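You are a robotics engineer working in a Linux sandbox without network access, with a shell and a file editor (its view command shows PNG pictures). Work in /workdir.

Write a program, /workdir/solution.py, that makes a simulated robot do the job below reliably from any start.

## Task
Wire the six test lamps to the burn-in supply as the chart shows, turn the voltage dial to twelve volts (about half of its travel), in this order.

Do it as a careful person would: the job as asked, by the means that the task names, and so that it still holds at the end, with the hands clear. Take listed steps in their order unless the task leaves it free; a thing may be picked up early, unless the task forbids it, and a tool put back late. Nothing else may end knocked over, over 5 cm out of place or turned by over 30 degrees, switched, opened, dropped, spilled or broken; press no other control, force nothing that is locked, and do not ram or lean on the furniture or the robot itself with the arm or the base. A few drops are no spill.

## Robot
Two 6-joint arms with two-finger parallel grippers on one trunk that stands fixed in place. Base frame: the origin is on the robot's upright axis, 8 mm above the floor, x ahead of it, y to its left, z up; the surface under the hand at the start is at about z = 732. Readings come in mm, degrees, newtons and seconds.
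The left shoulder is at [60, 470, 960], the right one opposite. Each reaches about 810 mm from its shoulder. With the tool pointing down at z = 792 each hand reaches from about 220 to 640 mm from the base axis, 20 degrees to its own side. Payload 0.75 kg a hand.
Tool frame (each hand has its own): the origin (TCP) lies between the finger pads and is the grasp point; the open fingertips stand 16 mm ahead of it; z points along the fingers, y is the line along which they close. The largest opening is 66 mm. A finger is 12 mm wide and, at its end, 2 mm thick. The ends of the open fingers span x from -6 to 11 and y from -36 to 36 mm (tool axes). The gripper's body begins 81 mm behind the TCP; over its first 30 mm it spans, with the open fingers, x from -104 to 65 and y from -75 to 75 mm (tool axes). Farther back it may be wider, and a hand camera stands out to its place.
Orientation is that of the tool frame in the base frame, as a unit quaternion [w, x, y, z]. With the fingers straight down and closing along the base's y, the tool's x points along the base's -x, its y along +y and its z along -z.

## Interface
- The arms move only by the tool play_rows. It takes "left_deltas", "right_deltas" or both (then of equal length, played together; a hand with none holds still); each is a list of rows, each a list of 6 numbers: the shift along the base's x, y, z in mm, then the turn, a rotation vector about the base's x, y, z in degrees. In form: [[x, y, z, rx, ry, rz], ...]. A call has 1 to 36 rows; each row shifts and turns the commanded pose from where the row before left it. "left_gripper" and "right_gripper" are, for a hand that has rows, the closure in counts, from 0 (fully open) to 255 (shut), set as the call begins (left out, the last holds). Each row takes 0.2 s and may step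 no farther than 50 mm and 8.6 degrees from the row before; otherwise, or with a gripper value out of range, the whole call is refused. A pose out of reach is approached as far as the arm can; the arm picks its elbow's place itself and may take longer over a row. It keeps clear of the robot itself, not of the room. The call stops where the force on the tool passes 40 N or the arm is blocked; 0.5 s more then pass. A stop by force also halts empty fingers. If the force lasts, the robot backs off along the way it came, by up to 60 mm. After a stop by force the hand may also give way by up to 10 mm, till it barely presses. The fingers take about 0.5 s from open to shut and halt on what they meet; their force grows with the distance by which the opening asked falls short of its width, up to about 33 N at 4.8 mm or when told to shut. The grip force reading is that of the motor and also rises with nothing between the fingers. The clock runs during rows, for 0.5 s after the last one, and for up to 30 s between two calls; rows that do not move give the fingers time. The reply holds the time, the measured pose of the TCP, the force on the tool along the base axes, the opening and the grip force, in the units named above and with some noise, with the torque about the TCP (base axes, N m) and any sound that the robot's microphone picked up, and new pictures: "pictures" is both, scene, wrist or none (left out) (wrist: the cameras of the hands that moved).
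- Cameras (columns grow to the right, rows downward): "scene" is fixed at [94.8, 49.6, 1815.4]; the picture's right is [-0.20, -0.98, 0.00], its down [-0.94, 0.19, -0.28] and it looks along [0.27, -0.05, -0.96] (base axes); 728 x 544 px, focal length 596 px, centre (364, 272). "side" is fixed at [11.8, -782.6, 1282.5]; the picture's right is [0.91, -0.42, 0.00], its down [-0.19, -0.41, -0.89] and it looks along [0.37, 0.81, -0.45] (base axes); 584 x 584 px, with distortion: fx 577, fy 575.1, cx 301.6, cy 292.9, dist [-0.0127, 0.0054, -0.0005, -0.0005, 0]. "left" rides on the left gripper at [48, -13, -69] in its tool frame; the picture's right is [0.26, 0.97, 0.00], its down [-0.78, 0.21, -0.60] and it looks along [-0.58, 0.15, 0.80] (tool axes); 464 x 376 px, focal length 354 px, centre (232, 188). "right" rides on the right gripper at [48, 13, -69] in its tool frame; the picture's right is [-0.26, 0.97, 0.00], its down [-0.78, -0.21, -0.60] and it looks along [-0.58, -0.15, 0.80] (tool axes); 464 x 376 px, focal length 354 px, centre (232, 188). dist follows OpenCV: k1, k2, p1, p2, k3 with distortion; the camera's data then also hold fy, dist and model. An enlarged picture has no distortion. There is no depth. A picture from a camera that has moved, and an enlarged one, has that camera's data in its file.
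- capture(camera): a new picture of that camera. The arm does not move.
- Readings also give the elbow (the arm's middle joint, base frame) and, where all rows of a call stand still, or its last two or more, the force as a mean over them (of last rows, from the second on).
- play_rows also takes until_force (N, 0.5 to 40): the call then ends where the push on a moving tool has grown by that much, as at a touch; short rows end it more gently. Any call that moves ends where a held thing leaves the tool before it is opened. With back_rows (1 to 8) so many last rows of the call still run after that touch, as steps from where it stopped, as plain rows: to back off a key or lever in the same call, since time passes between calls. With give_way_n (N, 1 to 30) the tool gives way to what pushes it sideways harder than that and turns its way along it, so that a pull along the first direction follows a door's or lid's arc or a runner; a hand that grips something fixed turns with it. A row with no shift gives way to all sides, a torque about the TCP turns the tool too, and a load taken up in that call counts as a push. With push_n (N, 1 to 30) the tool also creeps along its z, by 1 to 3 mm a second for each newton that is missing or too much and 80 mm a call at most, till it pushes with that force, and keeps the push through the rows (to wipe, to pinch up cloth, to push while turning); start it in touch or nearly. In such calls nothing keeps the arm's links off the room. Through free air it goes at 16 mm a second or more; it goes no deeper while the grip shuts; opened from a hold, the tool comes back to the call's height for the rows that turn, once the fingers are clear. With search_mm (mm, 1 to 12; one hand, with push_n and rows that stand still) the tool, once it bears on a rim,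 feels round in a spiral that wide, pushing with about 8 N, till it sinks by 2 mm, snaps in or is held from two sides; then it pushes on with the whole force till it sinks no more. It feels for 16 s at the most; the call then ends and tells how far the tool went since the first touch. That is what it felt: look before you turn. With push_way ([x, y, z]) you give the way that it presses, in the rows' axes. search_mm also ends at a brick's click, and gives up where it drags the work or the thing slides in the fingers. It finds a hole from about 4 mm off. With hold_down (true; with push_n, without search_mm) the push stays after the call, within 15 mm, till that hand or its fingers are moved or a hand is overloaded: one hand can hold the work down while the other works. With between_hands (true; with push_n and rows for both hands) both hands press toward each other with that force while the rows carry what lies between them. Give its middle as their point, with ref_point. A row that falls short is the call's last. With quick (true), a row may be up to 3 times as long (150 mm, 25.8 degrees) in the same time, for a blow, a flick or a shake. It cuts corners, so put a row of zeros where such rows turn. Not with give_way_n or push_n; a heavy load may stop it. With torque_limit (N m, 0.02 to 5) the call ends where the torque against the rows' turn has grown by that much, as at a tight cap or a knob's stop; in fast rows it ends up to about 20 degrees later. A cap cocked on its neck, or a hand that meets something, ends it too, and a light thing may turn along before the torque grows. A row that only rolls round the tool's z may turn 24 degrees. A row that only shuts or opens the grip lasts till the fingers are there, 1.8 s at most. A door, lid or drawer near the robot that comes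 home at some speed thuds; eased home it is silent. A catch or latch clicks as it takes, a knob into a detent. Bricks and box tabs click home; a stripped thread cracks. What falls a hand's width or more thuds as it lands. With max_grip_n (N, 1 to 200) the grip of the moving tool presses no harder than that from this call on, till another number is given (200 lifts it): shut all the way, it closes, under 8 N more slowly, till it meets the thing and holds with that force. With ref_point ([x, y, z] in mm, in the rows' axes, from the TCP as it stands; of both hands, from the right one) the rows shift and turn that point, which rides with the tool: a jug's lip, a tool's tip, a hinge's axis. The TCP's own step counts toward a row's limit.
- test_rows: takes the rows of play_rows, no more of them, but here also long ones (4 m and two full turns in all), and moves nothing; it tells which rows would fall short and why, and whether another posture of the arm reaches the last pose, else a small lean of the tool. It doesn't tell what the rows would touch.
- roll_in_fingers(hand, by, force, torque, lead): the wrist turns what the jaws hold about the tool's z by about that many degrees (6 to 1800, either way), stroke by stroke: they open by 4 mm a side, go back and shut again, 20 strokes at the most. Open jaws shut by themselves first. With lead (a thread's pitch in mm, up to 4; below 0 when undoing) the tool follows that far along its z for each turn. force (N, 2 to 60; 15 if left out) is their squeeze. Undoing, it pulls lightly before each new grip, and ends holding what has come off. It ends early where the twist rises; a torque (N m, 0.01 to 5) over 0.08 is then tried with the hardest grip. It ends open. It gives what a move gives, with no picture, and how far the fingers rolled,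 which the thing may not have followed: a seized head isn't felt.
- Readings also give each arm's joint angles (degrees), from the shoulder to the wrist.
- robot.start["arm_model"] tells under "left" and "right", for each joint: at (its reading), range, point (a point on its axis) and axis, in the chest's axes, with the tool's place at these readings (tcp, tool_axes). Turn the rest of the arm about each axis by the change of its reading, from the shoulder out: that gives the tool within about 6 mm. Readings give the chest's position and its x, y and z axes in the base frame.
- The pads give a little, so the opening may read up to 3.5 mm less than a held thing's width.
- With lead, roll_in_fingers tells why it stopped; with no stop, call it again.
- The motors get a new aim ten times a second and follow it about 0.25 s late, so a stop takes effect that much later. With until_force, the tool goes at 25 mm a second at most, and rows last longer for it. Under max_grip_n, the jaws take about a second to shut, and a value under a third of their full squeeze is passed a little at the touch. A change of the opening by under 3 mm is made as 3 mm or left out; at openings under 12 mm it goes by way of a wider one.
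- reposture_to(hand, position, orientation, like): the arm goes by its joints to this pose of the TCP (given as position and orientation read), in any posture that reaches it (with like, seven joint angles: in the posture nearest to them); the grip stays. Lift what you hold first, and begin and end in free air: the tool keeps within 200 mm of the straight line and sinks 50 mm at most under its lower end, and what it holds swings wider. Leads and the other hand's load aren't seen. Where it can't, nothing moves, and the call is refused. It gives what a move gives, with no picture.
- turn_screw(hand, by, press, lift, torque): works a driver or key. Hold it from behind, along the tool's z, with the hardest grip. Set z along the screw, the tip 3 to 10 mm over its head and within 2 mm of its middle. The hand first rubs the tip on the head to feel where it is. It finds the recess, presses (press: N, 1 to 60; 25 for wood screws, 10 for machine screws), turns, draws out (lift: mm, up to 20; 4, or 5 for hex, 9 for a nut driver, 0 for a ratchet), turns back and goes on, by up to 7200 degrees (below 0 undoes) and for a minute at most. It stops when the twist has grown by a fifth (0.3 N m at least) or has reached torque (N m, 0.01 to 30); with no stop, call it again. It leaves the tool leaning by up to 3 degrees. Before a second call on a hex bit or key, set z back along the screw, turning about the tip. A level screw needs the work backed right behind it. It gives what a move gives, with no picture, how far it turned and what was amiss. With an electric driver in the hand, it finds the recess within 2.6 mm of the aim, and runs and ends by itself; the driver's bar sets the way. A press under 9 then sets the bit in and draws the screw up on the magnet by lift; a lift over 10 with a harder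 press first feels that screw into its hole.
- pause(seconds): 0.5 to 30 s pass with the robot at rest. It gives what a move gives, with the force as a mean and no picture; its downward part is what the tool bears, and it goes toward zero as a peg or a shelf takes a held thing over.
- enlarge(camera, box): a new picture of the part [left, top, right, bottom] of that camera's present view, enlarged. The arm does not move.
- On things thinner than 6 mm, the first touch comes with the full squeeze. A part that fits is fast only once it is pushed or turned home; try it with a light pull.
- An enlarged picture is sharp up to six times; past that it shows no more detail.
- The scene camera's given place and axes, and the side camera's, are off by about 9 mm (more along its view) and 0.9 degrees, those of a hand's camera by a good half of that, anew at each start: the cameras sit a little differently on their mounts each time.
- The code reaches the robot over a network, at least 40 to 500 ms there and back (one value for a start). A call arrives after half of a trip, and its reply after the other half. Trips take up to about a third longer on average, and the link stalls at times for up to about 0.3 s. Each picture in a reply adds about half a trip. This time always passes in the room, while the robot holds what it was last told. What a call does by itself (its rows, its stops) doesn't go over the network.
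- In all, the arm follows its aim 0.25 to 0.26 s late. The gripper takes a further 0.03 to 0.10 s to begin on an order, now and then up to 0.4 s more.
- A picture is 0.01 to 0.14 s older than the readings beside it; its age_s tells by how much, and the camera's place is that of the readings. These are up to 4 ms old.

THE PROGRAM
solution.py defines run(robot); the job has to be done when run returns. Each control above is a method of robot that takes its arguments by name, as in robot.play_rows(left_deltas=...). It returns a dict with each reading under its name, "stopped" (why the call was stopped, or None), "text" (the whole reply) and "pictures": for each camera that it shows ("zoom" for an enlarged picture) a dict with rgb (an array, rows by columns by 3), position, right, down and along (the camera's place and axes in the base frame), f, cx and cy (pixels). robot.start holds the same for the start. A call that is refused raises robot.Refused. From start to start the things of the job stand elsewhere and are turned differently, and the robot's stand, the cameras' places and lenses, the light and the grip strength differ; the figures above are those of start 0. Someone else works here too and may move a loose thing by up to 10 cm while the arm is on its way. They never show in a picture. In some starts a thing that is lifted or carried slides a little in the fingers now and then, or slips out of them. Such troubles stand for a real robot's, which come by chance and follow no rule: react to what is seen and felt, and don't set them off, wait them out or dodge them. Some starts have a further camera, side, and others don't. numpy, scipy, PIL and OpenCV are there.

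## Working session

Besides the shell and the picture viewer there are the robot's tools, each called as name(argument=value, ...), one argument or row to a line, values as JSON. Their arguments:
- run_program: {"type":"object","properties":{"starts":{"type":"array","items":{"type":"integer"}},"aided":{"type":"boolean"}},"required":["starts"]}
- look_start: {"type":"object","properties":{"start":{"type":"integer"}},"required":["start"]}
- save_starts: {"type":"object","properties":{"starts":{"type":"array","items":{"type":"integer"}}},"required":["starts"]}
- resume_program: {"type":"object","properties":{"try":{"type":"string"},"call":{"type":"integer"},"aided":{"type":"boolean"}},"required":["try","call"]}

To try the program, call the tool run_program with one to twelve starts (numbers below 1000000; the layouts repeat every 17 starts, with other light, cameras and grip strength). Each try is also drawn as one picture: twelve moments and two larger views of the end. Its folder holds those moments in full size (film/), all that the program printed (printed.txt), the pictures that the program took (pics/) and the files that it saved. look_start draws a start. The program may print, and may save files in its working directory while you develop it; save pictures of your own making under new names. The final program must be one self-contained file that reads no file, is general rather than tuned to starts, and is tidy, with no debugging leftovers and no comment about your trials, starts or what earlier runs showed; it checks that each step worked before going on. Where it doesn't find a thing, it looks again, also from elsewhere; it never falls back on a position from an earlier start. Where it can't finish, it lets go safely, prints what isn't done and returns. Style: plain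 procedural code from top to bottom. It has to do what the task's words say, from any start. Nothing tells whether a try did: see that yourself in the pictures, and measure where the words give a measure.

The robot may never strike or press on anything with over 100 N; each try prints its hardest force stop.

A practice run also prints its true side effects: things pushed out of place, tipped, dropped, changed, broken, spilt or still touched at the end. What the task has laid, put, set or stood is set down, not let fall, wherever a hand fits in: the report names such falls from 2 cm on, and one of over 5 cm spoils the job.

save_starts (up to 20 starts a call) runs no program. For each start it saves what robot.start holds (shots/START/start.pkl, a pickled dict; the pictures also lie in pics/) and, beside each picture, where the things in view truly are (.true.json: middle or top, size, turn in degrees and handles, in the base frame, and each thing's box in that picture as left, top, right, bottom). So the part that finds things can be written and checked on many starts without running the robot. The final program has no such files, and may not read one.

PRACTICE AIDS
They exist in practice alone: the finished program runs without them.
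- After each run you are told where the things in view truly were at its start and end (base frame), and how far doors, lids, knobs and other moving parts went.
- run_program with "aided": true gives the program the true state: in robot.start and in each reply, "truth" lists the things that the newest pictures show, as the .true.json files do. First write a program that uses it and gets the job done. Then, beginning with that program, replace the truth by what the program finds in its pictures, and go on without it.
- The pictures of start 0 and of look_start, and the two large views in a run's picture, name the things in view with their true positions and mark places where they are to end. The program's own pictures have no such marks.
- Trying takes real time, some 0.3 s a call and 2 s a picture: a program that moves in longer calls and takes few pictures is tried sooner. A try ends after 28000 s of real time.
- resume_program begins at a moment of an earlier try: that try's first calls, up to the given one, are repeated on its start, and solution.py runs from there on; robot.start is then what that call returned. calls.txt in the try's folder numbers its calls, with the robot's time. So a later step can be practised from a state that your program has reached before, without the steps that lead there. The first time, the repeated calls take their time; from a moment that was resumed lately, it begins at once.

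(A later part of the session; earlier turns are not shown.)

```bash
cd /workdir && cat src/f_plan.py src/h_dial.py src/z_run.py
```

```text
# ---------------------------------------------------------------- planning

PICK_OPENING = 23.
# How far the hand stops over a plug, and a pin before its socket, to be looked at.
HOVER, STANDOFF = 34., 26.
# The upper front corner of the plate that bears the arms, with a margin, in the base frame.
STAND = np.array([190., 600., 840.])
# Within this distance from the bench's middle, a hand can turn any way without meeting the wall.
FREE_SIDE = 515.


def finger_points(side, opening):
    return np.array([(x, side * (opening / 2 + y), -up) for up in (0, 9, 18, 27, 37, 50, 66)
                     for x in np.linspace(-5.1 - .39 * up, 5.1 + .33 * up, 2 + min(up // 12, 2))
                     for y in (.1 * up, 1.5 + .42 * up)])


def hand_points(opening):
    """Points on the hand's surface: fingers, rail, housing, bracket, camera and wrist."""
    return np.vstack([finger_points(-1, opening), finger_points(1, opening),
                      grid([-28, -3, 22], np.linspace(-76, 76, 7), [-89, -113]),
                      grid([-42, 15], [-30, 0, 30], [-113, -152]), grid([-117, -90, -63], [-24, 0, 24], [-111, -155]),
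                      grid([27, 63], [-35, 0, 35], [-86, -109]), grid([-30, 30], [-35, 35], [-216])])


def box_distance(points, low, high):
    beyond = np.maximum(low - points, points - high)
    return norm(np.maximum(beyond, 0), axis=-1) + np.minimum(beyond.max(-1), 0)


def off_nearest(points, names):
    """The points, with their y taken from the nearest of these sockets."""
    lines = np.array([SOCKET_Y[name] for name in names])
    return points - lines[np.abs(points[..., 1:2] - lines).argmin(-1)][..., None] * Y


def clearance(job, poses, opening=PICK_OPENING):
    """For each pose of the tool, the room between the hand and the rig, the wired plugs, the stand or the wall."""
    local = hand_points(opening)
    points = transform(poses, local)
    at_holder = off_nearest(points, HOLDERS)
    lamp_radius = np.interp(points[..., 2], [103, 135], [15, 26])
    gaps = [box_distance(points, [0, -140, -50], [100, 140, BOX_TOP]),
            box_distance(at_holder, [0, -33, -50], [66, 33, BOX_TOP]),
            np.maximum(np.hypot(points[..., 0] - 33, at_holder[..., 1]) - lamp_radius, points[..., 2] - 141) - 2,
            box_distance(transform(bench_pose(job), points), -STAND, STAND),
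            np.where(local[:, 2] < -60, points[..., 2] - 10, 100), WALL - np.abs(points[..., 1])]
    if job.wired:
        gaps.append(box_distance(off_nearest(points, job.wired), [-45, -7, 38], [0, 7, 52]))
    return np.min(gaps, 0).min(-1)


def elbow_room(job, arm, joints):
    """The room between the back of the elbow and the wall on the left."""
    elbows = arm.shoulder + spin(2, joints[:, 0]) @ spin(1, joints[:, 1]) @ [-95, 0, arm.links[0]]
    return WALL - transform(inv(bench_pose(job)), elbows)[:, 1] - 10


def strain(job, arm, poses, opening=PICK_OPENING):
    """A cost for each pose of the tool: nought if it is easy, infinite if it is out of reach or collides."""
    joints = joints_for(job, arm, poses)
    ease = comfort(joints)
    room = np.zeros(ease.shape)
    room[ease > 0] = np.minimum(clearance(job, poses[ease > 0], opening), elbow_room(job, arm, joints[ease > 0]))
    return np.where(room > 2, 10 * ramp(ease, 18, 0) ** 2 + 8 * ramp(room, 9, 2), np.inf)


def handling_costs(job, arm, poses):
    """The costs of lifting or setting down a plug with the tool in these poses.

    A wrist that is wound past half a turn would twist the lead as it unwinds.
    """
    joints = joints_for(job, arm, poses)
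    wound = np.abs(joints[..., 3] + joints[..., 5]) > np.pi
    return strain(job, arm, poses) + strain(job, arm, raised(poses)) + 80 * wound


def socket_pose(name, gap, roll=0.):
    """A plug's pose with its pin this far before a socket."""
    return frame((-PIN_END - gap, SOCKET_Y[name], SOCKET_Z), spin(0, np.radians(roll)))


def grip_pose(tilt, back, rise=0.):
    """The tool in a plug's frame, with the fingers crossing its axis this far behind its middle."""
    angle = np.radians(tilt)
    depth = 5.3 - rise - 5.1 * np.abs(np.sin(angle))
    return frame(np.stack([depth * np.tan(angle) - back, 0 * depth, -depth], -1), attitude(0, tilt))


def raised(pose):
    """The tool's pose for travelling, above the leads and away from the rig and the wall."""
    return frame(np.clip(place(pose), [-np.inf, -FREE_SIDE, 80], [-70, FREE_SIDE, np.inf]), pose[..., :3, :3])


def covered(job, points, colours):
    """How much of the leads of these colours the last survey showed at these points."""
    plan = np.max([job.cover[colour] for colour in colours], 0)
    sights = points - place(job.scene_pose)
    level = points - sights * (points[..., 2:] - PLAN_Z) / sights[..., 2:]
    return sample(plan, level[..., 1::-1] - [PLAN_Y[0], PLAN_X[0]])


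def crowding(job, end, points):
    """The share of each set of points that is covered by leads other than this one."""
    return covered(job, points, [colour for colour in COLOURS if colour != end.colour]).mean(-1)


def plug_distance(job, end, points):
    """How near each set of points comes to a loose plug of another lead."""
    gaps = [box_distance(transform(inv(other.plug), points), -PLUG_HALF - 6 * X, PLUG_HALF + 6 * X)
            for other in job.ends if other.colour != end.colour]
    return np.min([np.full(points.shape[:-1], 999), *gaps], (0, -1))


def insertion_costs(job, arm, name, grips):
    """For each grip, the cost of its easiest way into a socket, and the roll about the pin for it.

    A nearly straight elbow is avoided: its friction reads as a force that stops the push.
    """
    rolls = arm.side * np.array([0, -8, -16, -24, -32, 10, 20])
    seated = socket_pose(name, -11, rolls) @ grips[..., None, :, :]
    elbows = np.degrees(joints_for(job, arm, seated)[..., 2])
    costs = strain(job, arm, seated) + strain(job, arm, shifted(seated, -(STANDOFF + 11) * X))
    costs += .25 * np.abs(rolls) + 10 * ramp(elbows, 62, 30)
    return costs.min(-1), rolls[costs.argmin(-1)]


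def grasp_options(job, arm, end, backs, turns):
    """Ways for an arm to take a loose plug, each with its grip, its roll about the plug and a cost.

    The fingers stay above a cable that lies beside the plug, and shun other plugs and a cable that
    lies across it. After a setback the costs are shuffled, so that the next try differs from the last.
    """
    tilts, backs, turns = grid(range(10, 56, 5), backs, turns).T
    rolls = np.array([0, -7, 7, -14, 14, -21, 21, -28, 28, -35, 35])[:, None]
    beside = grid(range(-6, 7, 2), [-13, -11, -9, 9, 11, 13], [-3]) + place(grip_pose(tilts, backs))[:, None] * X
    across = grid(range(-14, 9, 2), [-3, 0, 3], [7]) - backs[:, None, None] * X
    missed = job.misses[end.colour] > 0 and end.match > 0
    best_roll = 21 * missed * (-1) ** job.setbacks[end.socket]
    hemmed = ramp(crowding(job, end, transform(end.plug, beside)), .01, .06).clip(.7 * missed)
    crossed = ramp(crowding(job, end, transform(end.plug, across)), .02, .15)
    blocked = ramp(plug_distance(job, end, transform(end.plug, beside)), 2, -1)
    grips = grip_pose(tilts, backs, 3.6 * hemmed) @ frame(rotation=spin(2, turns))
    tools = end.plug @ frame(rotation=spin(0, np.radians(rolls))) @ grips
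    costs = handling_costs(job, arm, tools) + .4 * np.abs(rolls - best_roll) + turns
    costs += .3 * strain(job, arm, tools @ frame(-HOVER * Z), PICK_OPENING + 6)
    costs += 15 * ramp(np.degrees(joints_for(job, arm, raised(tools))[..., 2]), 45, 20)
    costs += .15 * np.abs(tilts - 18) + .8 * np.abs(backs - 5) + hemmed * (4 + .3 * tilts) + 40 * crossed + 50 * blocked
    costs += 5 * job.setbacks[end.socket] * np.random.default_rng(job.setbacks[end.socket]).random(len(tilts))
    return SimpleNamespace(grips=grips, rolls=rolls[costs.argmin(0), 0], costs=costs.min(0))


def cheapest(plans):
    return min(plans, key=lambda plan: plan.cost)


def plan_wiring(job, end):
    """The best way to take a loose plug straight to its socket; its cost is infinite if there is none."""
    plans = []
    for arm in job.arms:
        options = grasp_options(job, arm, end, [5, 8, 1], [0])
        costs = options.costs + insertion_costs(job, arm, end.socket, options.grips)[0]
        best = costs.argmin()
        plans.append(SimpleNamespace(cost=costs[best], arm=arm, end=end, spot=None,
                                     grip=options.grips[best], roll=options.rolls[best]))
    return cheapest(plans)


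# The patch of bench that a plug and the fingers beside it need, in the plug's frame.
FOOTPRINT = grid(range(-20, 25, 3), range(-15, 16, 3), [0])


def spot_costs(job, end, spots):
    """How unfit these poses are for a plug to lie in, next to the other leads."""
    points = transform(spots, FOOTPRINT)
    return 120 * crowding(job, end, points) + 30 * ramp(plug_distance(job, end, points), 25, -5) ** 2


def free_spots(job, end):
    """Poses in which this plug could be laid down, with a cost for crowding and for wiring it from there."""
    x, y, yaw = grid(range(-185, -100, 20), range(-520, 521, 20), range(-90, 91, 30)).T
    spots = frame(np.c_[x, y, np.full(len(x), PLUG_HALF[2])], spin(2, np.radians(yaw)))
    costs = spot_costs(job, end, spots) + .02 * np.abs(y - SOCKET_Y[end.socket]) + .1 * np.abs(yaw - 50 * end.side)
    for name in set(job.chart[end.colour]) & set(job.wired):
        costs[np.hypot(x, y - SOCKET_Y[name]) > 400 - end.inset] = np.inf
    grips = grip_pose(np.arange(15, 50, 10), 5)
    return spots, costs + np.min([strain(job, arm, spots[:, None] @ grips)
                                  + insertion_costs(job, arm, end.socket, grips)[0] for arm in job.arms], (0, 2))


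def lanes(job, end):
    """Poses far out for a plug, with its lead stretched along that half of the bench, and their costs.

    The farther out a lead's socket on the supply is, the nearer to the rig it should lie. It should
    keep off the other leads, above all near a plug by which one of them has yet to be lifted.
    In the lanes next to the robot the hand may lean, so that its arm need not fold so tightly.
    """
    x, y, slant = grid(range(-185, -44, 10), end.side * np.arange(500, 571, 10), range(-10, 11, 2)).T
    spots = frame(np.c_[x, y, np.full(len(x), PLUG_HALF[2])], spin(2, np.radians(90 * end.side + slant)))
    tails = spots @ frame(-LEAD_LENGTH * X)
    cable = transform(spots, grid(np.arange(-LEAD_LENGTH, 0, 5), range(-12, 13, 4), [0]))
    outward = end.side * SOCKET_Y[job.chart[end.colour][1]]
    lane = np.interp(outward, [21, 105], [-160, -60])
    costs = spot_costs(job, end, spots) + spot_costs(job, end, tails)
    costs += 200 * crowding(job, end, cable) + 25 * ramp(plug_distance(job, end, cable[:, 3::7]), 32, 5)
    for other in job.ends:
        if other.colour != end.colour and other.socket in HOLDERS and not job.draws[other.colour]:
            costs += 15 * ramp(norm(cable[:, 3::14, None] - other.course[:60:6], axis=-1).min((1, 2)), 45, 10)
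    costs += .3 * np.abs(end.side * tails[:, 1, 3] - np.clip(outward - 10, 30, 85))
    costs += .15 * np.abs(tails[:, 0, 3] - lane) + .1 * np.abs(x - lane)
    costs += 40 * ramp(np.abs(tails[:, 0, 3] + 108), 53, 90)
    leaning = spots[x < -120] @ frame(2.5 * Z, spin(0, np.radians(20 * end.side)))
    return np.vstack([spots, leaning]), np.r_[costs, costs[x < -120] + 5]


def plan_laying(job, end, spots, costs):
    """The best way to take a loose plug to one of these spots, which have these costs."""
    plans, chosen = [], np.argsort(costs)[:320]
    spots, costs = spots[chosen], costs[chosen]
    for arm in job.arms:
        options = grasp_options(job, arm, end, [5, 9, -2, -8, 20], [0, np.pi])
        for best in np.argsort(options.costs)[:6]:
            tools = spots @ options.grips[best]
            totals = options.costs[best] + costs + handling_costs(job, arm, tools)
            plans.append(SimpleNamespace(cost=totals.min(), arm=arm, end=end, spot=spots[totals.argmin()],
                                         grip=options.grips[best], roll=options.rolls[best]))
    return cheapest(plans)


def plan_relay(job, end):
    """The best way to lay a plug on a free spot."""
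    spots, costs = free_spots(job, end)
    return plan_laying(job, end, spots, costs + .03 * norm(place(spots) - place(end.plug), axis=1) + 30)


def pose_along(course, index):
    """A pose on a cable's course that points toward its start."""
    way = course[index - 6] - course[index + 6]
    return frame(course[index - 2:index + 3].mean(0), spin(2, np.arctan2(way[1], way[0])))


def plan_tugs(job, end):
    """Ways to draw a plug that cannot be taken into the open, by the lead's other end or by its cable."""
    holds = [SimpleNamespace(**{**vars(end), "plug": pose_along(end.course, index), "inset": 2.2 * index, "match": 0})
             for index in range(22, min(len(end.course) - 15, 110), 12)]
    shuffle = np.random.default_rng(job.setbacks[end.socket])
    plans = []
    for hold in other_ends(job, end) + holds:
        spots, costs = free_spots(job, hold)
        pulls = norm(place(spots) - place(end.plug), axis=1) - norm(place(hold.plug) - place(end.plug))
        costs += 50 + 60 * ramp(pulls, 80, 30) + .03 * np.abs(pulls) + 8 * job.misses[end.colour] * shuffle.random()
        if hold.inset:
            costs += .15 * hold.inset + 3 * spot_costs(job, hold, hold.plug[None])
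        plans.append(plan_laying(job, hold, spots, np.where(pulls > 25, costs, np.inf)))
    return plans


def other_ends(job, end):
    """The other end of the same lead, if it is loose."""
    return [other for other in job.ends if other.colour == end.colour and other.socket != end.socket]


def tail_of(job, end):
    """Where a lead's other end is; if it is hidden, where it would lie with the lead stretched out."""
    stops = [place(socket_pose(name, 30)) for name in job.chart[end.colour] if name in job.wired]
    stops += [place(other.plug) for other in other_ends(job, end)]
    return stops[0] if stops else place(end.plug) - end.side * LEAD_LENGTH * Y


def draws_due(job, end):
    """How many draws this plug's lead is worth in all, as it lies now.

    It is worth most if it reaches into the wrong half of the bench. Before any wiring, it is also
    drawn if it is in another's way, is not stretched out, lies near the edge or touches another lead.
    """
    here, there = place(end.plug), tail_of(job, end)
    if end.colour in job.wired.values():
        return 0
    if end.side * (there[1] if end.socket in HOLDERS else -here[1]) < -10:
        return 4
    if job.wired or any(other.neighbours for other in job.ends if other.socket == job.chart[end.colour][0]):
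        return 0
    blocking = any(end.colour in other.neighbours for other in job.ends if other.socket in HOLDERS)
    if blocking or abs(here[1] - there[1]) < 300 or min(here[0], there[0]) < BENCH_FRONT + 35:
        return 3
    return 2 * any(other.neighbours and end.colour in {other.colour, *other.neighbours} for other in job.ends)


DRAW, SUPPLY, HOLDER, WAIT = range(4)


def stage(job, end):
    """When a loose plug's turn comes.

    Each lead is first drawn out of the heap by its lamp's plug and laid in a lane on that half of the bench,
    so that no plug has to pass under a wired lead. The supply is wired next, and the lamp holders last.
    """
    if job.draws[end.colour] < draws_due(job, end):
        return DRAW if end.socket in HOLDERS else WAIT
    return HOLDER if end.socket in HOLDERS else SUPPLY


def hindrance(job, end):
    """How much moving this plug now would upset the others whose turn has come as well.

    It would carry off leads that lie on or by it. Once wired, its lead runs out from the socket over
    the others: that covers plugs near its line, and a plug that has to come back across that line
    would wind its lead round this one.
    """
    if stage(job, end) == DRAW:
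        repeated = job.draws[end.colour] * (30 if draws_due(job, end) > 2 else 100)
        return 20 * sum(end.burdens.values()) + 150 * bool(end.neighbours) + repeated
    line, total = SOCKET_Y[end.socket], 0
    for other in job.ends:
        if other.colour != end.colour and stage(job, other) == stage(job, end):
            beyond = other.side * (other.plug[1, 3] - line)
            winds = ramp(beyond, -80, -30) * (other.side * (SOCKET_Y[other.socket] - line) < 0)
            buried = ramp(abs(beyond), 65, 45) * ramp(other.plug[0, 3], -100, -75)
            total += 40 * end.burdens[other.colour] + 50 * winds + 20 * ramp(abs(beyond), 100, 40) + 100 * buried
    return total


def plan_for(job, end):
    """The best thing to do with a loose plug."""
    if stage(job, end) == DRAW:
        return plan_laying(job, end, *lanes(job, end))
    plan = plan_wiring(job, end)
    return plan if plan.cost < 45 else cheapest([plan, plan_relay(job, end)])


def plan_next(job):
    """The next thing to do with a loose plug, or None. A lead that might fall off the bench goes early."""
    ranked = []
    for end in job.ends:
        peril = ramp(min(end.plug[0, 3], tail_of(job, end)[0] + 3) - BENCH_FRONT, 25, 0)
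        delay = hindrance(job, end) + 6 * job.setbacks[end.socket] ** 2 - 250 * peril
        ranked.append((delay + 200 * (end.match == 0) + 400 * stage(job, end), end))
    plans = []
    for delay, end in sorted(ranked, key=lambda entry: entry[0]):
        if plans and cheapest(plans).cost < delay:
            break
        plan = plan_for(job, end)
        plan.cost += 55 * (job.misses[end.colour] % 4)
        if plan.cost > 110:
            plan = cheapest([plan] + plan_tugs(job, end))
        plan.info = f"{end.colour}{end.socket}{'' if plan.spot is None else '*' + plan.end.socket}:{plan.cost:.0f}/{delay:.0f}"  #DEV
        plan.cost = .5 * plan.cost + delay
        plans.append(plan)
    note('ranks', *[plan.info for plan in plans])  #DEV
    return cheapest(plans) if plans and np.isfinite(cheapest(plans).cost) else None


def plan_look(job, arm, target, bearing, elevation, distance, avoid=None):
    """A pose from which the arm's camera sees a point between its open fingers, about as asked, or None."""
    yaws, tilts, aims, distances = grid(bearing + np.arange(-45, 46, 10), range(0, 51, 10), [-12, 8, 28],
                                        distance * np.array([1, 1.2, 1.45, 1.75, 2.1, 2.5])).T
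    axes, eye = attitude(yaws, tilts), place(camera_mount(arm))
    sights = (axes @ unit(-aims[:, None] * X - eye)[..., None])[..., 0]
    poses = frame(target - distances[:, None] * sights - axes @ eye, axes)
    costs = (((np.degrees(np.arctan2(sights[:, 1], sights[:, 0])) - bearing) / 7) ** 2
             + ((np.degrees(np.arcsin(-sights[:, 2])) - elevation) / 4) ** 2 + 8 * distances / distance)
    to_stand = (transform(bench_pose(job), [target])[0, 0] - STAND[0]) / np.maximum(sights[:, 0], .01)
    over_stand = job.bench[2] + target[2] - to_stand * sights[:, 2] > STAND[2] + 10
    usable = np.flatnonzero(over_stand & (poses[:, 2, 3] > 63) & (comfort(joints_for(job, arm, poses)) > 0))
    usable = usable[np.argsort(costs[usable])[:400]]
    costs = costs[usable] + strain(job, arm, poses[usable], 66)
    for pose in poses[usable[np.argsort(costs)[:np.isfinite(costs).sum()]]]:
        if avoid is None or norm(transform(pose, hand_points(66))[:, None] - avoid, axis=2).min() > 55:
            return pose
    return None



# ---------------------------------------------------------------- the dial

# The middle of the top of the dial's bar. Its white stripe points along x at twelve volts.
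DIAL = np.array([31.6, -87., 108.])
DIAL_OPENING, DIAL_TOLERANCE = 28., 3.5


def pointer_angle(view):
    """Degrees by which the dial's stripe points left of twelve volts, or None if it does not show."""
    image = blurred(view.rgb[..., 1], .8)

    def brightness(trials, along, across):
        poses = frame(DIAL + trials * [1, 1, 0], spin(2, np.radians(trials[:, 2])))
        return sample(image, project(view, transform(poses, grid(along, across, [0])))).mean(1)

    stripe, best = np.arange(3.5, 14, .75), np.zeros(3)
    for shifts, angles, tail in ((np.arange(-7, 7.1, .7), np.arange(-75, 76, 5), .5),
                                 (np.arange(-3, 3.1, .2), np.arange(-15, 15.1, .5), 0)):
        trials = best + grid(shifts, shifts, angles)
        scores = brightness(trials, stripe, [-1, 1]) - brightness(trials, stripe, [-2.2, 2.2])
        best = trials[(scores - tail * brightness(trials, range(-13, 2, 2), [-3, 0, 3])).argmax()]
    note('dial', best, scores.max())  #DEV
    return best[2] if scores.max() > 25 else None


def read_dial(job):
    """The dial's angle as the scene camera sees it, or else a hand's camera; None if none of them does."""
    angle = pointer_angle(enlarge(job, "scene", scene_view(job), DIAL + grid([-45, 45], [-45, 45], [0])))
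    for arm in job.arms:
        lookout = plan_look(job, arm, DIAL, 0, 65, 180) if angle is None else None
        if lookout is not None and not move(job, arm, lookout, opening=66):
            angle = pointer_angle(hand_view(job, arm))
            park(job, [arm])
    return angle


def plan_twist(job, angle):
    """The easiest way to turn the dial from this angle to twelve volts: its cost, the arm and the tool's poses.

    The fingers may tilt along the bar as they turn it, to keep within reach and clear of the lamps.
    """
    tilts = np.arange(0, 61, 3)
    bars = frame(DIAL - 6 * Z, spin(2, np.radians(np.linspace(angle, 0, int(abs(angle) / 8) + 2))))
    plans = []
    for arm in job.arms:
        for roll in range(-30, 31, 10):
            poses = bars[:, None] @ frame(rotation=spin(0, np.radians(roll))) @ grip_pose(tilts, 2.)
            costs = strain(job, arm, poses, DIAL_OPENING) + .1 * tilts + .2 * abs(roll)
            plans.append((costs.min(1).max(), arm, poses[np.arange(len(bars)), costs.argmin(1)]))
    return min(plans, key=lambda plan: plan[0])


def twist_dial(job, arm, poses):
    """Takes the dial by its bar and turns it along these poses."""
    above = shifted(poses[0], 42 * Z)
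    if not move(job, arm, shifted(above, 25 * Z - 70 * X), above, opening=DIAL_OPENING):
        move(job, arm, shifted(poses[0], 16 * Z), step=8)
        move(job, arm, poses[0], step=6)
        settle(job, arm, poses[0], tolerance=2, tries=2)
        set_opening(job, arm, 0)
        note('  bar', arm.width, difference(poses[0], tool_pose(job, arm)) * D6)  #DEV
        if 7 < arm.width < 16 and not move(job, arm, *poses[1:]):
            settle(job, arm, poses[-1], tolerance=2, tries=1)
        note('  turned', arm.width, difference(poses[-1], tool_pose(job, arm)) * D6, arm.force, job.sounds)  #DEV
        nudge(job, arm, -arm.lead)
        set_opening(job, arm, DIAL_OPENING)
    move(job, arm, shifted(tool_pose(job, arm), 50 * Z), shifted(tool_pose(job, arm), 60 * Z - 90 * X), step=20)


def set_dial(job):
    """Turns the dial till it is seen to stand at twelve volts; tells whether it does."""
    for turns_left in range(6, -1, -1):
        angle = read_dial(job)
        if angle is not None and abs(angle) < DIAL_TOLERANCE:
            return True
        if angle is not None and turns_left:
            cost, arm, poses = plan_twist(job, angle)
            if np.isfinite(cost):
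                twist_dial(job, arm, poses)
    return False


# ---------------------------------------------------------------- the job

def run(robot):
    robot = Counted(robot)  #DEV
    job = make_job(robot)
    steps = [(locate_rig, "finding the supply"), (read_chart, "reading the chart"),
             (wire_lamps, "wiring the lamps"), (set_dial, "setting the dial to twelve volts")]
    try:
        while steps and steps[0][0](job):
            steps.pop(0)
    except robot.Refused as refusal:
        print("A move was refused:", refusal)
        for arm in job.arms:
            let_go(job, arm)
    park(job, job.arms)
    print(''.join(job.wired), sum(job.setbacks.values()), job.sounds.replace('snap', ''))  #DEV
    if steps:
        print("Not done:", ", ".join(words for _, words in steps))
        print("Sockets without their plug:", " ".join(name for name in SOCKET_Y if name not in job.wired) or "none")
    else:
        print("The six lamps are wired as the chart shows, and the dial stands at twelve volts.")
```

```bash
cd /workdir && cat src/c_rig.py src/d_plug.py src/e_start.py src/e_zchart.py
```

```text
# ---------------------------------------------------------------- fitting edges

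# How far all edges of one kind may seem shifted together, as the light plays on their rounding.
EDGE_DOUBT = {"socket": .3, "band foot": .1, "band top": .4, "face foot": .8, "face side": .8,
              "band side": .6, "top": .6, "finger": .02}


def edge(point, tangent, bright, kind):
    """A bit of an edge: where it is, how it runs, its brighter side, and its kind's number."""
    return [*point, *tangent, *bright, list(EDGE_DOUBT).index(kind)]


def rig_edges(eye):
    """The edges of the rig that show well from this place."""
    edges = []
    foot = FACE_FOOT - ramp(np.arctan2(eye[2] - SOCKET_Z, -eye[0]), .6, .2)
    for middle, half in FACES:
        facing = unit(np.array([0, middle, SOCKET_Z]) - eye)[0] > .12
        for y in middle + np.linspace(3 - half, half - 3, int(half / 2.5)):
            if eye[2] > (115 if facing else 500):
                edges.append(edge((0, y, BAND_TOP), Y, Z + X, "band top"))
            if facing:
                edges += [edge((0, y, BAND_FOOT), Y, -Z, "band foot"), edge((0, y, foot), Y, Z, "face foot")]
        for side in (-1, 1) if facing else ():
            y = middle + side * half
            outward = side * unit(np.array([0, y, SOCKET_Z]) - eye)[1]
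            if outward > .05:
                edges += [edge((0, y, z), Z, -side * Y, "face side") for z in range(9, 55, 5)]
            elif outward < -.1:
                edges += [edge((0, y, z), Z, side * Y, "band side") for z in range(61, 84, 3)]
    for y in SOCKET_Y.values():
        centre = np.array([0, y, SOCKET_Z])
        if unit(centre - eye)[0] > .12:
            for axes in spin(0, np.arange(12) * np.pi / 6):
                edges.append(edge(centre + SOCKET_RADIUS * axes[1], axes[2], axes[1], "socket"))
    if eye[2] > 500:
        edges += [edge((99.5, y, BOX_TOP - .5), Y, -X, "top") for y in range(-130, 131, 8)]
        edges += [edge((x, middle + side * 32.5, BOX_TOP - .5), X, -side * Y, "top")
                  for middle, _ in FACES[1:] for x in (4, 7, 10, 56, 59, 62) for side in (-1, 1)]
    if eye[2] > 160:
        edges += [edge((x, side * 139.5, BOX_TOP - .5), X, -side * Y, "top")
                  for x in range(6, 95, 4) for side in (-1, 1) if eye[2] > 500 or side * eye[1] < 130]
    return np.array(edges).reshape(-1, 10)


def finger_outline(side, opening):
    """A finger as its own camera sees it: the tip's far and near corner, and the edges that leave them."""
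    return (np.array([-5.1, side * opening / 2, 0]), np.array([-.39, side * .11, -1]),
            np.array([5.1, side * (opening / 2 + 1.5), 0]), np.array([.19, side * .46, -1]))


def finger_edges(opening):
    edges = []
    for side in (-1, 1):
        far, far_way, near, near_way = finger_outline(side, opening)
        edges += [edge(far + along * X, X, -side * Y, "finger") for along in np.linspace(1.5, 8.5, 10)]
        for along in np.linspace(2, 22, 14):
            edges.append(edge(far + along * far_way, far_way, -side * Y, "finger"))
            edges.append(edge(near + along * near_way, near_way, X, "finger"))
    return np.array(edges)


def find_edges(view, image, edges, reach):
    """Looks across each edge for the step in brightness, within this many mm.

    Gives the edges found, their offsets in pixels, and how these grow as the edges shift.
    """
    pixels = project(view, edges[:, :3])
    local = transform(inv(view.pose), edges[:, :3])
    shown = (local[:, 2] > 30) & (sample(view.clear, pixels) > .99)
    edges, pixels, local = edges[shown], pixels[shown], local[shown]
    across = unit(project(view, edges[:, :3] + .1 * edges[:, 3:6]) - pixels)[:, ::-1] * [-1, 1]
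    brightward = project(view, edges[:, :3] + .1 * edges[:, 6:9]) - pixels
    across *= np.sign((brightward * across).sum(1, keepdims=True))
    slopes = np.c_[across, -(across * local[:, :2]).sum(1) / local[:, 2]] @ view.pose[:3, :3].T
    slopes *= view.focal / local[:, 2:]
    scale = norm(slopes, axis=1, keepdims=True)
    span = np.maximum(reach * scale, 2.)
    share = np.linspace(-1, 1, int(min(4 * span.max(initial=4), 160)) | 1)
    steps = share * span
    line = pixels[:, None] + steps[..., None] * across[:, None]
    bright, dark = sample(image, line + across[:, None]), sample(image, line - across[:, None])
    rise = (bright - dark) * (sample(view.clear, line - 2 * across[:, None]) > .99)
    best = (rise / (bright + dark + 40) * (1 - .4 * share ** 2)).argmax(1, keepdims=True)
    weights = np.maximum(rise - .5 * np.take_along_axis(rise, best, 1), 0)
    weights *= np.abs(steps - np.take_along_axis(steps, best, 1)) < 3.5
    offsets = (weights * steps).sum(1) / (weights.sum(1) + 1e-6)
    found, margin = pixels + offsets[:, None] * across, np.clip(1.2 * scale, 2, 6) * across
    bright, dark = sample(image, found + margin), sample(image, found - margin)
    good = (bright > 1.35 * dark + 6) & (bright > 35) & (np.abs(share[best[:, 0]]) < 1)
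    return edges[good], offsets[good], slopes[good]


def fit_camera(views, edges, pivot, spread, reaches, channel=0):
    """Moves the camera of these views till the edges lie on their pictures.

    `spread` is how far it may be off, in mm at the pivot and in radians. The result has the pose,
    its covariance as a shift and turn about the pivot, and how many edges agree with it.
    """
    images = [blurred(view.rgb[..., channel], .8) for view in views]
    doubts = np.array(list(EDGE_DOUBT.values()))
    prior = np.diag(np.r_[np.repeat(spread, 3), doubts] ** -2.)
    pose, total = views[0].pose, np.zeros(len(prior))
    for reach in reaches:
        parts = [find_edges(reposed(view, pose), image, edges, reach) for view, image in zip(views, images)]
        found, offsets, slopes = map(np.concatenate, zip(*parts))
        kinds = np.eye(len(doubts))[found[:, 9].astype(int)] * norm(slopes, axis=1, keepdims=True)
        design = np.c_[-slopes, np.cross(slopes, found[:, :3] - pivot), kinds]
        noise = np.hypot(.3, kinds @ (.08 + .4 * doubts))
        change = np.zeros(len(prior))
        for softness in (6 * reach, 3 * reach, 1.5 * reach, 2.5):
            weights = .25 / (noise * (1 + ((offsets - design @ change) / (noise * softness)) ** 2)) ** 2
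            normal = design.T @ (design * weights[:, None]) + prior
            change = np.linalg.solve(normal, design.T @ (weights * offsets) - prior @ total)
        pose = frame(pivot + change[:3], turn(change[3:6])) @ frame(-pivot) @ pose
        pivot = pivot + change[:3]
        total[:6] += change[:6]
    return SimpleNamespace(pose=pose, pivot=pivot, covariance=inv(normal)[:6, :6], found=len(found),
                           bias=np.where(kinds.any(0), change[6:], np.nan),  #DEV
                           agreeing=int((np.abs(offsets - design @ change) < 2.5 * noise).sum()))


def is_sound(fit):
    return fit.agreeing > max(50, .65 * fit.found)


# ---------------------------------------------------------------- finding the rig

def find_supply(view):
    """The supply's white top with its red switch, in a view in the base frame: score, x, y and turn."""
    xs, ys = np.arange(250, 850, 2.), np.arange(-350, 350, 2.)
    points = grid(xs, ys, [USUAL_HEIGHT + BOX_TOP]).reshape(len(xs), -1, 3)
    plan = sample(view.rgb, project(view, points)).astype(np.float32)
    white = ramp(plan.min(2) / (np.percentile(plan.min(2), 97) + 1), .55, .8)
    red = ramp((plan[..., 0] - plan[..., 1:].max(2)) / (plan[..., 0] + 10), .1, .3)
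    patch = grid(range(-70, 71, 2), range(-160, 161, 2), [0]).reshape(71, 161, 3)
    matches = []
    for yaw in np.radians(np.arange(-15, 15.1, 1.5)):
        local = (patch @ spin(2, yaw))[..., :2]
        off_top = (np.abs(local) - [50, 140]).max(2)
        off_switch = (np.abs(local - [-3, 8]) - [10, 7]).max(2)
        score = sum(weight * cv2.filter2D(image, -1, area / area.sum()) for weight, image, area in (
            (1, white, off_top < 0), (-1, white, np.abs(off_top - 6) < 6),
            (.3, red, off_switch < 0), (-.9, red, np.abs(off_switch - 12) < 8)))
        i, j = np.unravel_index(score.argmax(), score.shape)
        matches.append((score[i, j], xs[i] - 50 * np.cos(yaw), ys[j] - 50 * np.sin(yaw), yaw))
    return max(matches)


def likely_turns(view, count=6):
    """Poses of a hand camera, turned by up to 12 degrees, in which its picture looks most like the rig."""
    rgb = blurred(view.rgb, 1.5)
    light = np.log(rgb[..., 0] + 15)
    mat = ramp(rgb[..., 0] / (rgb[..., 1] + 1), .7, .45) * ramp(rgb[..., 1], 25, 50)
    turns = grid(np.linspace(-.21, .21, 31), np.linspace(-.21, .21, 31), np.linspace(-.18, .18, 7))
    poses = view.pose @ frame(rotation=turn(turns))
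    ys = np.concatenate([middle + np.arange(10 - half, half - 5, 14) for middle, half in FACES])

    def along_row(image, x, z, places=ys):
        local = transform(inv(poses), grid([x], places, [z]))
        return sample(image, project(reposed(view, frame()), local))

    band_top, band_foot = along_row(light, 0, 79), along_row(light, 0, 65)
    top = ramp(along_row(light, 8, 91) - band_top, 0, .6) * (band_top > 2.5)
    face = ramp(along_row(light, 0, 51) - band_foot, 0, .4) * (band_foot > 2.5) * (1 - along_row(mat, 0, 51))
    foot = along_row(mat, -6, -2) * (1 - along_row(mat, 0, 13)) * ramp(along_row(light, 0, 13), 3.9, 4.2)
    score = (top * face + face * foot + top * face * foot + .3 * (top + face + foot)).sum(1)
    gaps = np.outer([-1, 1], [153, 247, 342, 435]).ravel()
    score *= 1 + 1.5 * along_row(mat, 0, 7, gaps).sum(1) / (score.max() + 1e-6)
    best = []
    for _ in range(count):
        best.append(score.argmax())
        score[norm((turns - turns[best[-1]])[:, :2], axis=1) < .035] = -1
    return poses[best]


def hide_fingers(arm, view):
    """Marks an arm's fingers in a view of its own camera."""
    for side in (-1, 1):
        far, far_way, near, near_way = finger_outline(side, arm.width - 1.5)
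        hide(reposed(view, camera_mount(arm)), [far, far + 12 * X, far + 70 * far_way, near + 2 * X + 70 * near_way,
                                                far + 70 * far_way + side * 70 * Y])
    return view


def hand_view(job, arm):
    picture = job.robot.capture(camera=arm.name)["pictures"][arm.name]
    return hide_fingers(arm, make_view(picture, tool_pose(job, arm) @ camera_mount(arm)))


def sighting(fit, joints, slack):
    """A camera fit as an observation for the calibration; `slack` is what the model cannot explain."""
    anchor = inv(fit.pose) @ frame(fit.pivot)
    weights = inv(np.linalg.cholesky(fit.covariance + np.diag(np.repeat(slack, 3) ** 2)))
    return joints, anchor, frame(fit.pivot), weights


def calibrate(job):
    """Finds the bench's pose and the arms' errors that explain all that the hand cameras have seen."""
    seen = [[np.array(column) for column in zip(*arm.sightings)] for arm in job.arms]

    def misfit(unknowns):
        job.bench = job.rough_bench + unknowns[:4] * [20, 20, 12, .03]
        misses = [unknowns]
        for arm, scaled, columns in zip(job.arms, unknowns[4:].reshape(2, -1), seen):
            arm.error = scaled * ERROR_SPREAD
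            if arm.finger_fit:
                _, anchor, measured, weights = arm.finger_fit
                misses.append(weights @ difference(camera_mount(arm) @ anchor, measured))
            if columns:
                joints, anchor, measured, weights = columns
                miss = difference(tool_pose(job, arm, joints) @ camera_mount(arm) @ anchor, measured)
                misses.append((weights @ miss[..., None]).ravel())
        return np.concatenate(misses)

    job.unknowns = least_squares(misfit, job.unknowns, loss="soft_l1", f_scale=2, max_nfev=25, ftol=1e-4).x
    misfit(job.unknowns)


# ---------------------------------------------------------------- seeing plugs

# For each colour, weights for a pixel's red, green and blue, and for the least and the greatest of these.
TONES = {"red": (3, -3, 0, 0, 0), "yellow": (2, 2, -4, 0, 0), "green": (0, 5, -5, 0, 0), "blue": (0, -5, 5, 0, 0),
         "white": (0, 0, 0, 3, 0), "black": (0, 0, 0, 0, -2.5)}


def likeness(view, colour):
    """For each pixel, from 0 to 1, how much it looks like a lead of this colour on the teal mat."""
    rgb = blurred(view.rgb, .8)
    mat = (rgb[..., 0] < .55 * rgb[..., 1]) & (np.abs(rgb[..., 2] / (rgb[..., 1] + 1) - 1.1) < .25)
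    if mat.mean() > .05:
        rgb[..., 2] *= 1.1 / np.median(rgb[mat][:, 2] / rgb[mat][:, 1])
    red, green, blue = np.moveaxis(rgb / (rgb.max(2, keepdims=True) + 8), 2, 0)
    if colour == "red":
        return ramp(red - np.maximum(1.2 * green, blue), 0, .3)
    if colour == "yellow":
        return ramp(np.minimum(red, green) - blue, .05, .25)
    if colour == "green":
        return ramp(green - np.maximum(1.3 * red, blue), .03, .22)
    if colour == "blue":
        return ramp(blue - np.maximum(red, green), .17, .32)
    mat_light = cv2.blur(rgb[..., 1] * mat, (151, 151)) + .01 * np.median(rgb[..., 1]) + .01
    light = rgb[..., 1] * (cv2.blur(mat.astype(np.float32), (151, 151)) + .01) / mat_light
    neutral = ramp(np.abs(blue - 1.03 * green), .28, .16) * ramp(red - green, .25, .15)
    if colour == "white":
        return neutral * ramp(red, .4, .65) * ramp(light, .85, 1.1)
    return neutral * np.maximum(ramp(red, .35, .6) * ramp(light, 1.05, .85), ramp(light, .5, .3))


def on_mat(view):
    """Marks the pixels that show the mat, or something narrow that lies on it."""
    red, green, _ = np.moveaxis(blurred(view.rgb, 1.5), 2, 0)
    size = int(45 * view.focal * -view.pose[2, 2] / view.pose[2, 3]) | 1
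    mat = cv2.morphologyEx(np.uint8((red < .72 * green) & (green > 30)), cv2.MORPH_OPEN, np.ones((3, 3)))
    return cv2.morphologyEx(mat, cv2.MORPH_CLOSE, np.ones((size, size)))


def tone(view, colour):
    """An image in which a plug of this colour stands higher than the mat, the rig and the room."""
    light = np.log(blurred(view.rgb, .8) + 25)
    return np.dstack([light, light.min(2), light.max(2)]) @ np.float32(TONES[colour])


def plug_look(view, colour):
    return view, np.dstack([2 * likeness(view, colour), tone(view, colour)])


def shown_share(view, plug):
    return sample(view.clear, project(view, transform(plug, grid([-26, -14, 0, 14], [-8, 8], [3])))).mean()


def plug_outline(eye):
    """Points of a plug's silhouette from this place in its frame, with their outward directions."""
    rounding = 2.5
    corners = grid(*[(-half, half) for half in PLUG_HALF - rounding])
    sideways = unit(np.cross(eye, X))
    axes = np.array([sideways, np.cross(unit(eye), sideways), -unit(eye)])

    def flat(points):
        local = (points - eye) @ axes.T
        return (local[:, :2] / local[:, 2:] * norm(eye)).astype(np.float32)

    hull = corners[cv2.convexHull(flat(corners), returnPoints=False)[:, 0]]
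    points, ways = [], []
    for start, end in zip(hull, np.roll(hull, -1, 0)):
        way = unit(np.cross(end - start, start - eye))
< truncated lines 288-304 >
...(view, image, poses):
    """For each pose, how well the image falls off across the plug's silhouette (1 at best)."""
    points, ways = plug_outline(place(inv(poses[0]) @ view.pose))
    shown = sample(view.clear, project(view, transform(poses[0], points + ways))) > .99
    offsets = np.array([-1, 1])[:, None] * [.3, .8, 2.]
    probes = points[shown] + offsets[..., None, None] * ways[shown]
    local = transform(inv(view.pose) @ poses, probes.reshape(-1, 3))
    values = sample(image, local[..., :2] * (view.focal / local[..., 2:]) + view.centre)
    values = values.reshape(len(poses), 2, -1)
    channels = np.atleast_3d(image).shape[2]
    return np.tanh(values[:, 0] - values[:, 1]).clip(-.3).sum(1) / (3 * channels * max(shown.sum(), 12))


def fit_plug(looks, guess, spread, rounds=12):
    """The plug's pose that best fits these (view, image) pairs, and its match in each.

    `spread` is how far the guess may be off along and about the plug's own axes.
    """
    draws = np.random.default_rng(0).standard_normal((rounds, 500, 6))
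    draws[:, 0] = 0
    mean, shape = np.zeros(6), np.eye(6)
    for draw in draws:
        trials = mean + draw @ shape.T
        poses = guess @ frame((trials * spread)[:, :3], turn((trials * spread)[:, 3:]))
        matches = np.array([outline_match(view, image, poses) for view, image in looks])
        best = trials[np.argsort(.006 * (trials ** 2).sum(1) - matches.sum(0))[:30]]
        mean, shape = best.mean(0), np.linalg.cholesky(np.cov(best.T) + .15 * shape @ shape.T)
    return poses[0], matches[:, 0]


def plug_template(yaw):
    """Weights for a plan at 2 mm a pixel that favour a plug with this heading."""
    along, across, _ = (grid(range(-34, 35, 2), range(-34, 35, 2), [0]) @ spin(2, yaw)).T.reshape(3, 35, 35)
    off_body = np.maximum(np.abs(along) - 13, np.abs(across) - 5.5)
    off_boot = np.maximum(np.abs(along + 23) - 9, np.abs(across) - 1.8)
    around = (off_body > 4) & (off_body < 9) & (off_boot > 3)
    pin = (np.abs(along - 25) < 7) & (np.abs(across) < 3)
    return sum(weight * area / area.sum()
               for weight, area in ((1, off_body < 0), (.2, off_boot < 0), (-1, around), (-.2, pin)))


def spot_plugs(view, image):
    """Plugs that lie on the bench, as (match, pose), from a view and its likeness to their colour."""
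    xs, ys = np.arange(-320, 60, 2.), np.arange(-710, 710, 2.)
    plan = sample(image * view.clear, project(view, grid(xs, ys, [8]).reshape(len(xs), -1, 3)))
    plan[xs > -3] = 0
    solid = cv2.blur(plan, (5, 5)) - cv2.blur(plan, (25, 25))
    solid *= (xs[:, None] > BENCH_FRONT - 3) & (np.abs(ys) < BENCH_SIDE - 6)
    yaws = np.radians(np.arange(0, 360, 10))
    templates, plugs = [plug_template(yaw) for yaw in yaws], []
    for _ in range(6):
        row, column = np.unravel_index(solid.argmax(), solid.shape)
        if solid[row, column] < .5:
            break
        window = plan[row - 30:row + 31, column - 30:column + 31]
        scores = np.array([cv2.filter2D(window, -1, template)[20:41, 20:41] for template in templates])
        k, i, j = np.unravel_index(scores.argmax(), scores.shape)
        x, y = xs[row + i - 10], ys[column + j - 10]
        solid[row - 8:row + 9, column - 8:column + 9] = 0
        if scores[k, i, j] > .5:
            solid[np.hypot(xs[:, None] - x, ys - y) < 20] = 0
            guess = frame((x, y, PLUG_HALF[2]), spin(2, yaws[k]))
            pose, match = fit_plug([(view, 2 * image)], guess, [2, 1.5, 0, 0, 0, .1], rounds=5)
            plugs.append(((match[0] + scores[k, i, j]) / 2 - .2 * ramp(shown_share(view, pose), 1, .75), pose))
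    return plugs


# ---------------------------------------------------------------- getting to know the place

def make_job(robot):
    """All that the program learns. `bench` is the bench frame's place and turn, at first a mere guess."""
    arms = [make_arm(robot.start, "left", 1), make_arm(robot.start, "right", -1)]
    return SimpleNamespace(robot=robot, reply=robot.start, arms=arms, sounds="", scene_pose=None, rough_bench=None,
                           bench=np.array([500, 0, USUAL_HEIGHT, 0]), unknowns=np.zeros(4 + 2 * len(ERROR_SPREAD)),
                           chart={}, wired={}, ends=[], cover={}, phantoms={colour: [] for colour in COLOURS},
                           draws=Counter(), setbacks=Counter(), misses=Counter())


def park(job, arms):
    """Lifts these arms and folds them back, out of the scene camera's way."""
    for step in (45, 25, 15):
        paths = []
        for arm in arms:
            rest = inverse_kinematics(arm, frame((30, arm.side * 170, 1060), attitude(-90 * arm.side, 0)))
            lifted = kinematics(arm, arm.joints)
            lifted[2, 3] = max(lifted[2, 3], job.bench[2] + 130)
            path = route(arm, arm.joints, inverse_kinematics(arm, lifted), step)
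            paths.append((arm, path + route(arm, path[-1], rest, step)))
        if not play(job, paths):
            return


def scene_view(job):
    park(job, job.arms)
    picture = job.robot.capture(camera="scene")["pictures"]["scene"]
    reported = inv(bench_pose(job)) @ reported_pose(picture)
    return make_view(picture, reported if job.scene_pose is None else job.scene_pose)


def hand_views(job, x, y, z, yaw, tilt):
    """Views of the hand cameras, with the left hand in this pose and the right one in its mirror image."""
    poses = [frame((x, arm.side * y, z), attitude(arm.side * yaw, tilt)) for arm in job.arms]
    play(job, [(arm, path_through(job, arm, [pose])) for arm, pose in zip(job.arms, poses)],
         left_gripper=0, right_gripper=0)
    return [hand_view(job, arm) for arm in job.arms]


def fit_scene(job):
    """Finds the scene camera's true pose from the edges of the rig; tells whether they fit."""
    view = scene_view(job)
    parts = [enlarge(job, "scene", view, grid([-20, 120], [y - 165, y + 165], [0, 90])) for y in (290, 0, -290)]
    edges, fits = rig_edges(place(view.pose)), []
    for offset in grid([0, -18, 18], [0, -18, 18], [0]):
        for chosen in (edges, edges[edges[:, 2] >= BAND_TOP]):
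            rough = fit_camera([reposed(part, shifted(view.pose, offset)) for part in parts], chosen,
                               np.array([50, 0, BOX_TOP]), (15, .012), (10, 7, 5, 3))
            fits += [fit_camera([reposed(part, shifted(rough.pose, shift * X)) for part in parts], edges,
                                rough.pivot, (15, .008), (2, 2, 2)) for shift in (-4, 0, 4)]
    fit = max(fits, key=lambda fit: fit.agreeing * ramp((view.pose @ inv(fit.pose))[2, 2], .995, .999))
    note('scene', fit.agreeing, fit.found, np.degrees(np.arccos((view.pose @ inv(fit.pose))[2, 2])))  #DEV
    if is_sound(fit) and fit.agreeing > 150:
        job.scene_pose = fit.pose
    return job.scene_pose is not None


def track_rig(views, pivot):
    return fit_camera(views, rig_edges(place(views[0].pose)), pivot, (8, .03), (6, 4, 3, 2, 1.5, 1.5))


def search_rig(view, pivot):
    """Fits a hand camera to the rig when its pose may be far off."""
    edges = rig_edges(place(view.pose))
    fits = [fit_camera([reposed(view, pose)], edges, pivot, (15, .06), (12, 10, 8, 5, 3, 2, 1.5))
            for pose in (view.pose, *likely_turns(view))]
    best = max(fits, key=lambda fit: fit.agreeing * (1.15 if fit is fits[0] else 1))
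    return track_rig([reposed(view, best.pose)], best.pivot)


def calibrate_arms(job):
    """Shows the rig to both hand cameras from several sides."""
    views = {arm.name: [] for arm in job.arms}
    for x, y, z, yaw, tilt in ((-170, 130, 185, -15, 15), (-140, 220, 140, 0, 10), (-110, 350, 80, -45, 20),
                               (-60, 260, 60, 0, 12), (-100, 200, 70, 45, 25), (-90, 120, 60, -10, 35)):
        paths = []
        for arm in job.arms:
            poses = frame((x, arm.side * y + job.bench[1] * -.5, z),
                          attitude(arm.side * yaw, tilt - np.array([0, 8, 16, 24])))
            pose = poses[np.minimum(comfort(joints_for(job, arm, poses)), 5).argmax()]
            paths.append((arm, path_through(job, arm, [pose])))
        play(job, paths)
        for arm in job.arms:
            view = hand_view(job, arm)
            fit = search_rig(view, place(tool_pose(job, arm)))
            views[arm.name].append(view)
            note('cal', arm.name, fit.agreeing, fit.found, difference(view.pose, fit.pose) * D6)  #DEV
            if is_sound(fit):
                arm.sightings.append(sighting(fit, arm.joints, (.4, .002)))
        calibrate(job)
    for arm in job.arms:
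        own = reposed(views[arm.name][0], arm.mount)
        own.rgb, own.clear = np.max([view.rgb for view in views[arm.name]], 0), np.ones_like(own.clear)
        fit = fit_camera([own], finger_edges(arm.width), np.zeros(3), (6, .01), (12, 10, 7, 4, 2, 1, 1), 1)
        note('fingers', fit.agreeing, difference(camera_mount(arm), fit.pose) * D6)  #DEV
        if is_sound(fit):
            arm.finger_fit = sighting(fit, None, (.15, .008))
    calibrate(job)
    note('bench', job.bench * [1, 1, 1, 57.3], [arm.error[:6] * 57.3 for arm in job.arms])  #DEV
    return all(len(arm.sightings) >= 4 for arm in job.arms)



def guess_bench(job, views):
    """Puts the bench frame where these views show the supply; tells whether they do."""
    score, x, y, yaw = max(find_supply(reposed(view, bench_pose(job) @ view.pose)) for view in views)
    note('supply', score, x, y, yaw)  #DEV
    if score > .55:
        job.bench = job.rough_bench = np.array([x, y, USUAL_HEIGHT, yaw])
    return score > .55


def locate_rig(job):
    """Finds the rig, with the hand cameras if the scene camera fails, and calibrates cameras and arms on it."""
    first_guess = job.bench
    if guess_bench(job, [scene_view(job)]) and fit_scene(job) and calibrate_arms(job):
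        return True
    job.bench = first_guess
    return guess_bench(job, hand_views(job, -200, 170, 390, -30, -10)) and calibrate_arms(job) and fit_scene(job)


# ---------------------------------------------------------------- the wiring chart

# The chart leans back behind the supply. Each row has a holder's letter, a lead's colour and a socket's number.
CHART_LEAN, CHART_ROWS, CHART_COLUMN = np.radians(30), 35.4 * np.arange(2.5, -3, -1), 151.
# The printed colours, as shares of the paper's white.
INKS = {"red": (.88, .26, .26), "yellow": (1.05, .88, .25), "green": (.28, .75, .38), "blue": (.22, .42, .88),
        "white": (1.05, 1.05, 1.1), "black": (.2, .22, .25)}
# The chart's letters and numbers, at 2.5 mm a dot.
TYPEFACE = """
...oo... oooooo.. ..oooo.. oooooo.. .oooooo. .oooooo. ...oo... ..oooo.. ..oooo.. ....oo.. .oooooo. ...ooo..
..oooo.. ooooooo. .oooooo. ooooooo. .oooooo. .oooooo. .oooo... .oooooo. .oooooo. ...ooo.. .ooooo.. ..ooooo.
..oooo.. oo...oo. ooo...oo oo...ooo .oo..... .oo..... .o.oo... .oo..oo. .oo..oo. ...ooo.. .oo..... .oo.....
.oo..oo. ooooooo. oo...... oo....oo .oo..... .oo..... ...oo... ....ooo. ....ooo. ..oooo.. .ooooo.. .ooooo..
.oo..oo. ooooooo. oo...... oo....oo .oooooo. .oooooo. ...oo... ...ooo.. ...ooo.. .oo.oo.. .oooooo. .oooooo.
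.oooooo. oo...ooo oo...... oo....oo .oo..... .oooooo. ...oo... ..ooo... ....ooo. .oo.oo.. .....oo. .oo..oo.
.oooooo. oo....oo ooo...oo oo...ooo .oo..... .oo..... ...oo... .ooo.... .o...oo. .ooooooo .....oo. .oo..oo.
oo....oo oooooooo .ooooooo ooooooo. .oooooo. .oo..... .oooooo. .oooooo. .oooooo. ....oo.. .oooooo. .oooooo.
oo....oo ooooooo. ..oooo.. oooooo.. .oooooo. .oo..... .oooooo. .oooooo. ..oooo.. ....oo.. ..oooo.. ..oooo..
"""


def chart_pose(view):
    """The pose of the chart in which its tiles are darkest against its paper."""
    image = np.log(blurred(view.rgb.min(2), 1.) + 20)
    gaps = CHART_ROWS[1:] - np.diff(CHART_ROWS) / 2
    tiles = grid([0], np.outer([-1, 1], [CHART_COLUMN - 15, CHART_COLUMN + 15]).ravel(), CHART_ROWS)
    pairs = [(tiles, tiles * [1, 0, 1] + 183 * np.sign(tiles) * Y), (tiles[5::6], tiles[5::6] - 27 * Z),
             (tiles[::6], tiles[::6] + 23 * Z)]
    across = [-CHART_COLUMN - 15, -100, -60, 60, 100, CHART_COLUMN + 15]
    pairs += [(grid([0], across, rows), grid([0], across, gaps)) for rows in (CHART_ROWS[1:], CHART_ROWS[:-1])]
    trials = grid(range(190, 351, 8), range(-220, 221, 8), [123], range(-24, 25, 4))
    for step in (2.5, 1.5, .8, 0):
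        poses = frame(trials[:, :3], spin(2, np.radians(trials[:, 3])) @ spin(1, CHART_LEAN))
        dark, light = (sample(image, project(view, transform(poses, np.vstack(points)))) for points in zip(*pairs))
        best = (np.clip(light - dark, -.8, .8) * (dark * light > 0)).sum(1).argmax()
        trials = trials[best] + step * grid(*[range(-4, 5)] * 4) * [1, 1, 1, .4]
    return poses[best]


def glyph_scores(patch, glyphs):
    """How well each of these characters matches the light one in a patch of two pixels to the mm."""
    dots = np.array([list(word) for word in TYPEFACE.split()]).reshape(9, 12, 8) == "o"
    templates = [np.kron(np.pad(dots[:, (HOLDERS + OUTPUTS).index(glyph)], 1), np.ones((5, 5))) for glyph in glyphs]
    return [cv2.matchTemplate(blurred(patch, 1), blurred(template, 2), cv2.TM_CCOEFF_NORMED).max()
            for template in templates]


def chart_scores(view):
    """For the three columns of the chart, how well each row matches each holder, colour and socket."""
    pose = chart_pose(view)

    def printed(image, ys, zs):
        points = grid(zs, ys, [0])[:, ::-1].reshape(len(zs), len(ys), 3)[::-1, ::-1]
        return sample(image, project(view, transform(pose, points)))

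    scores = []
    for z in CHART_ROWS:
        left, right = (printed(view.rgb[..., 1], y + np.arange(-20, 20, .5), z + np.arange(-19, 19, .5))
                       for y in (CHART_COLUMN, -CHART_COLUMN))
        bar, paper = printed(view.rgb, np.r_[-120:-50, 50:120], [z - 17.7, z]).astype(float)
        misses = norm(bar / (paper + 1) - np.array([INKS[colour] for colour in COLOURS])[:, None], axis=2)
        misses += printed(view.clear, np.r_[-120:-50, 50:120], [z - 17.7, z]).min(0) < 1
        scores.append([glyph_scores(left, HOLDERS), 1 - np.percentile(misses, 35, 1), glyph_scores(right, OUTPUTS)])
    note('chart', pp(pose)[:4])  #DEV
    return np.swapaxes(scores, 0, 1)


def read_chart(job):
    """Reads which holder and which socket each lead belongs to, from as many sides as it takes."""
    scores = np.zeros((3, 6, 6))
    for lookout in ((-110, 150, 330, -30, 15), (-110, 150, 330, -10, 15), (-60, 170, 300, -45, 15),
                    (-60, 230, 330, -30, 10)):
        scores = np.max([scores, *map(chart_scores, hand_views(job, *lookout))], 0)
        choices = np.array([linear_sum_assignment(-column)[1] for column in scores])
        sure = (scores.argmax(2) == choices) & (scores.max(2) > .82)
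        if sure.sum(1).min() >= 5:
            job.chart = {COLOURS[colour]: HOLDERS[holder] + OUTPUTS[output] for holder, colour, output in choices.T}
            note('read', job.chart, sure.sum(1))  #DEV
            return True
    return False
```

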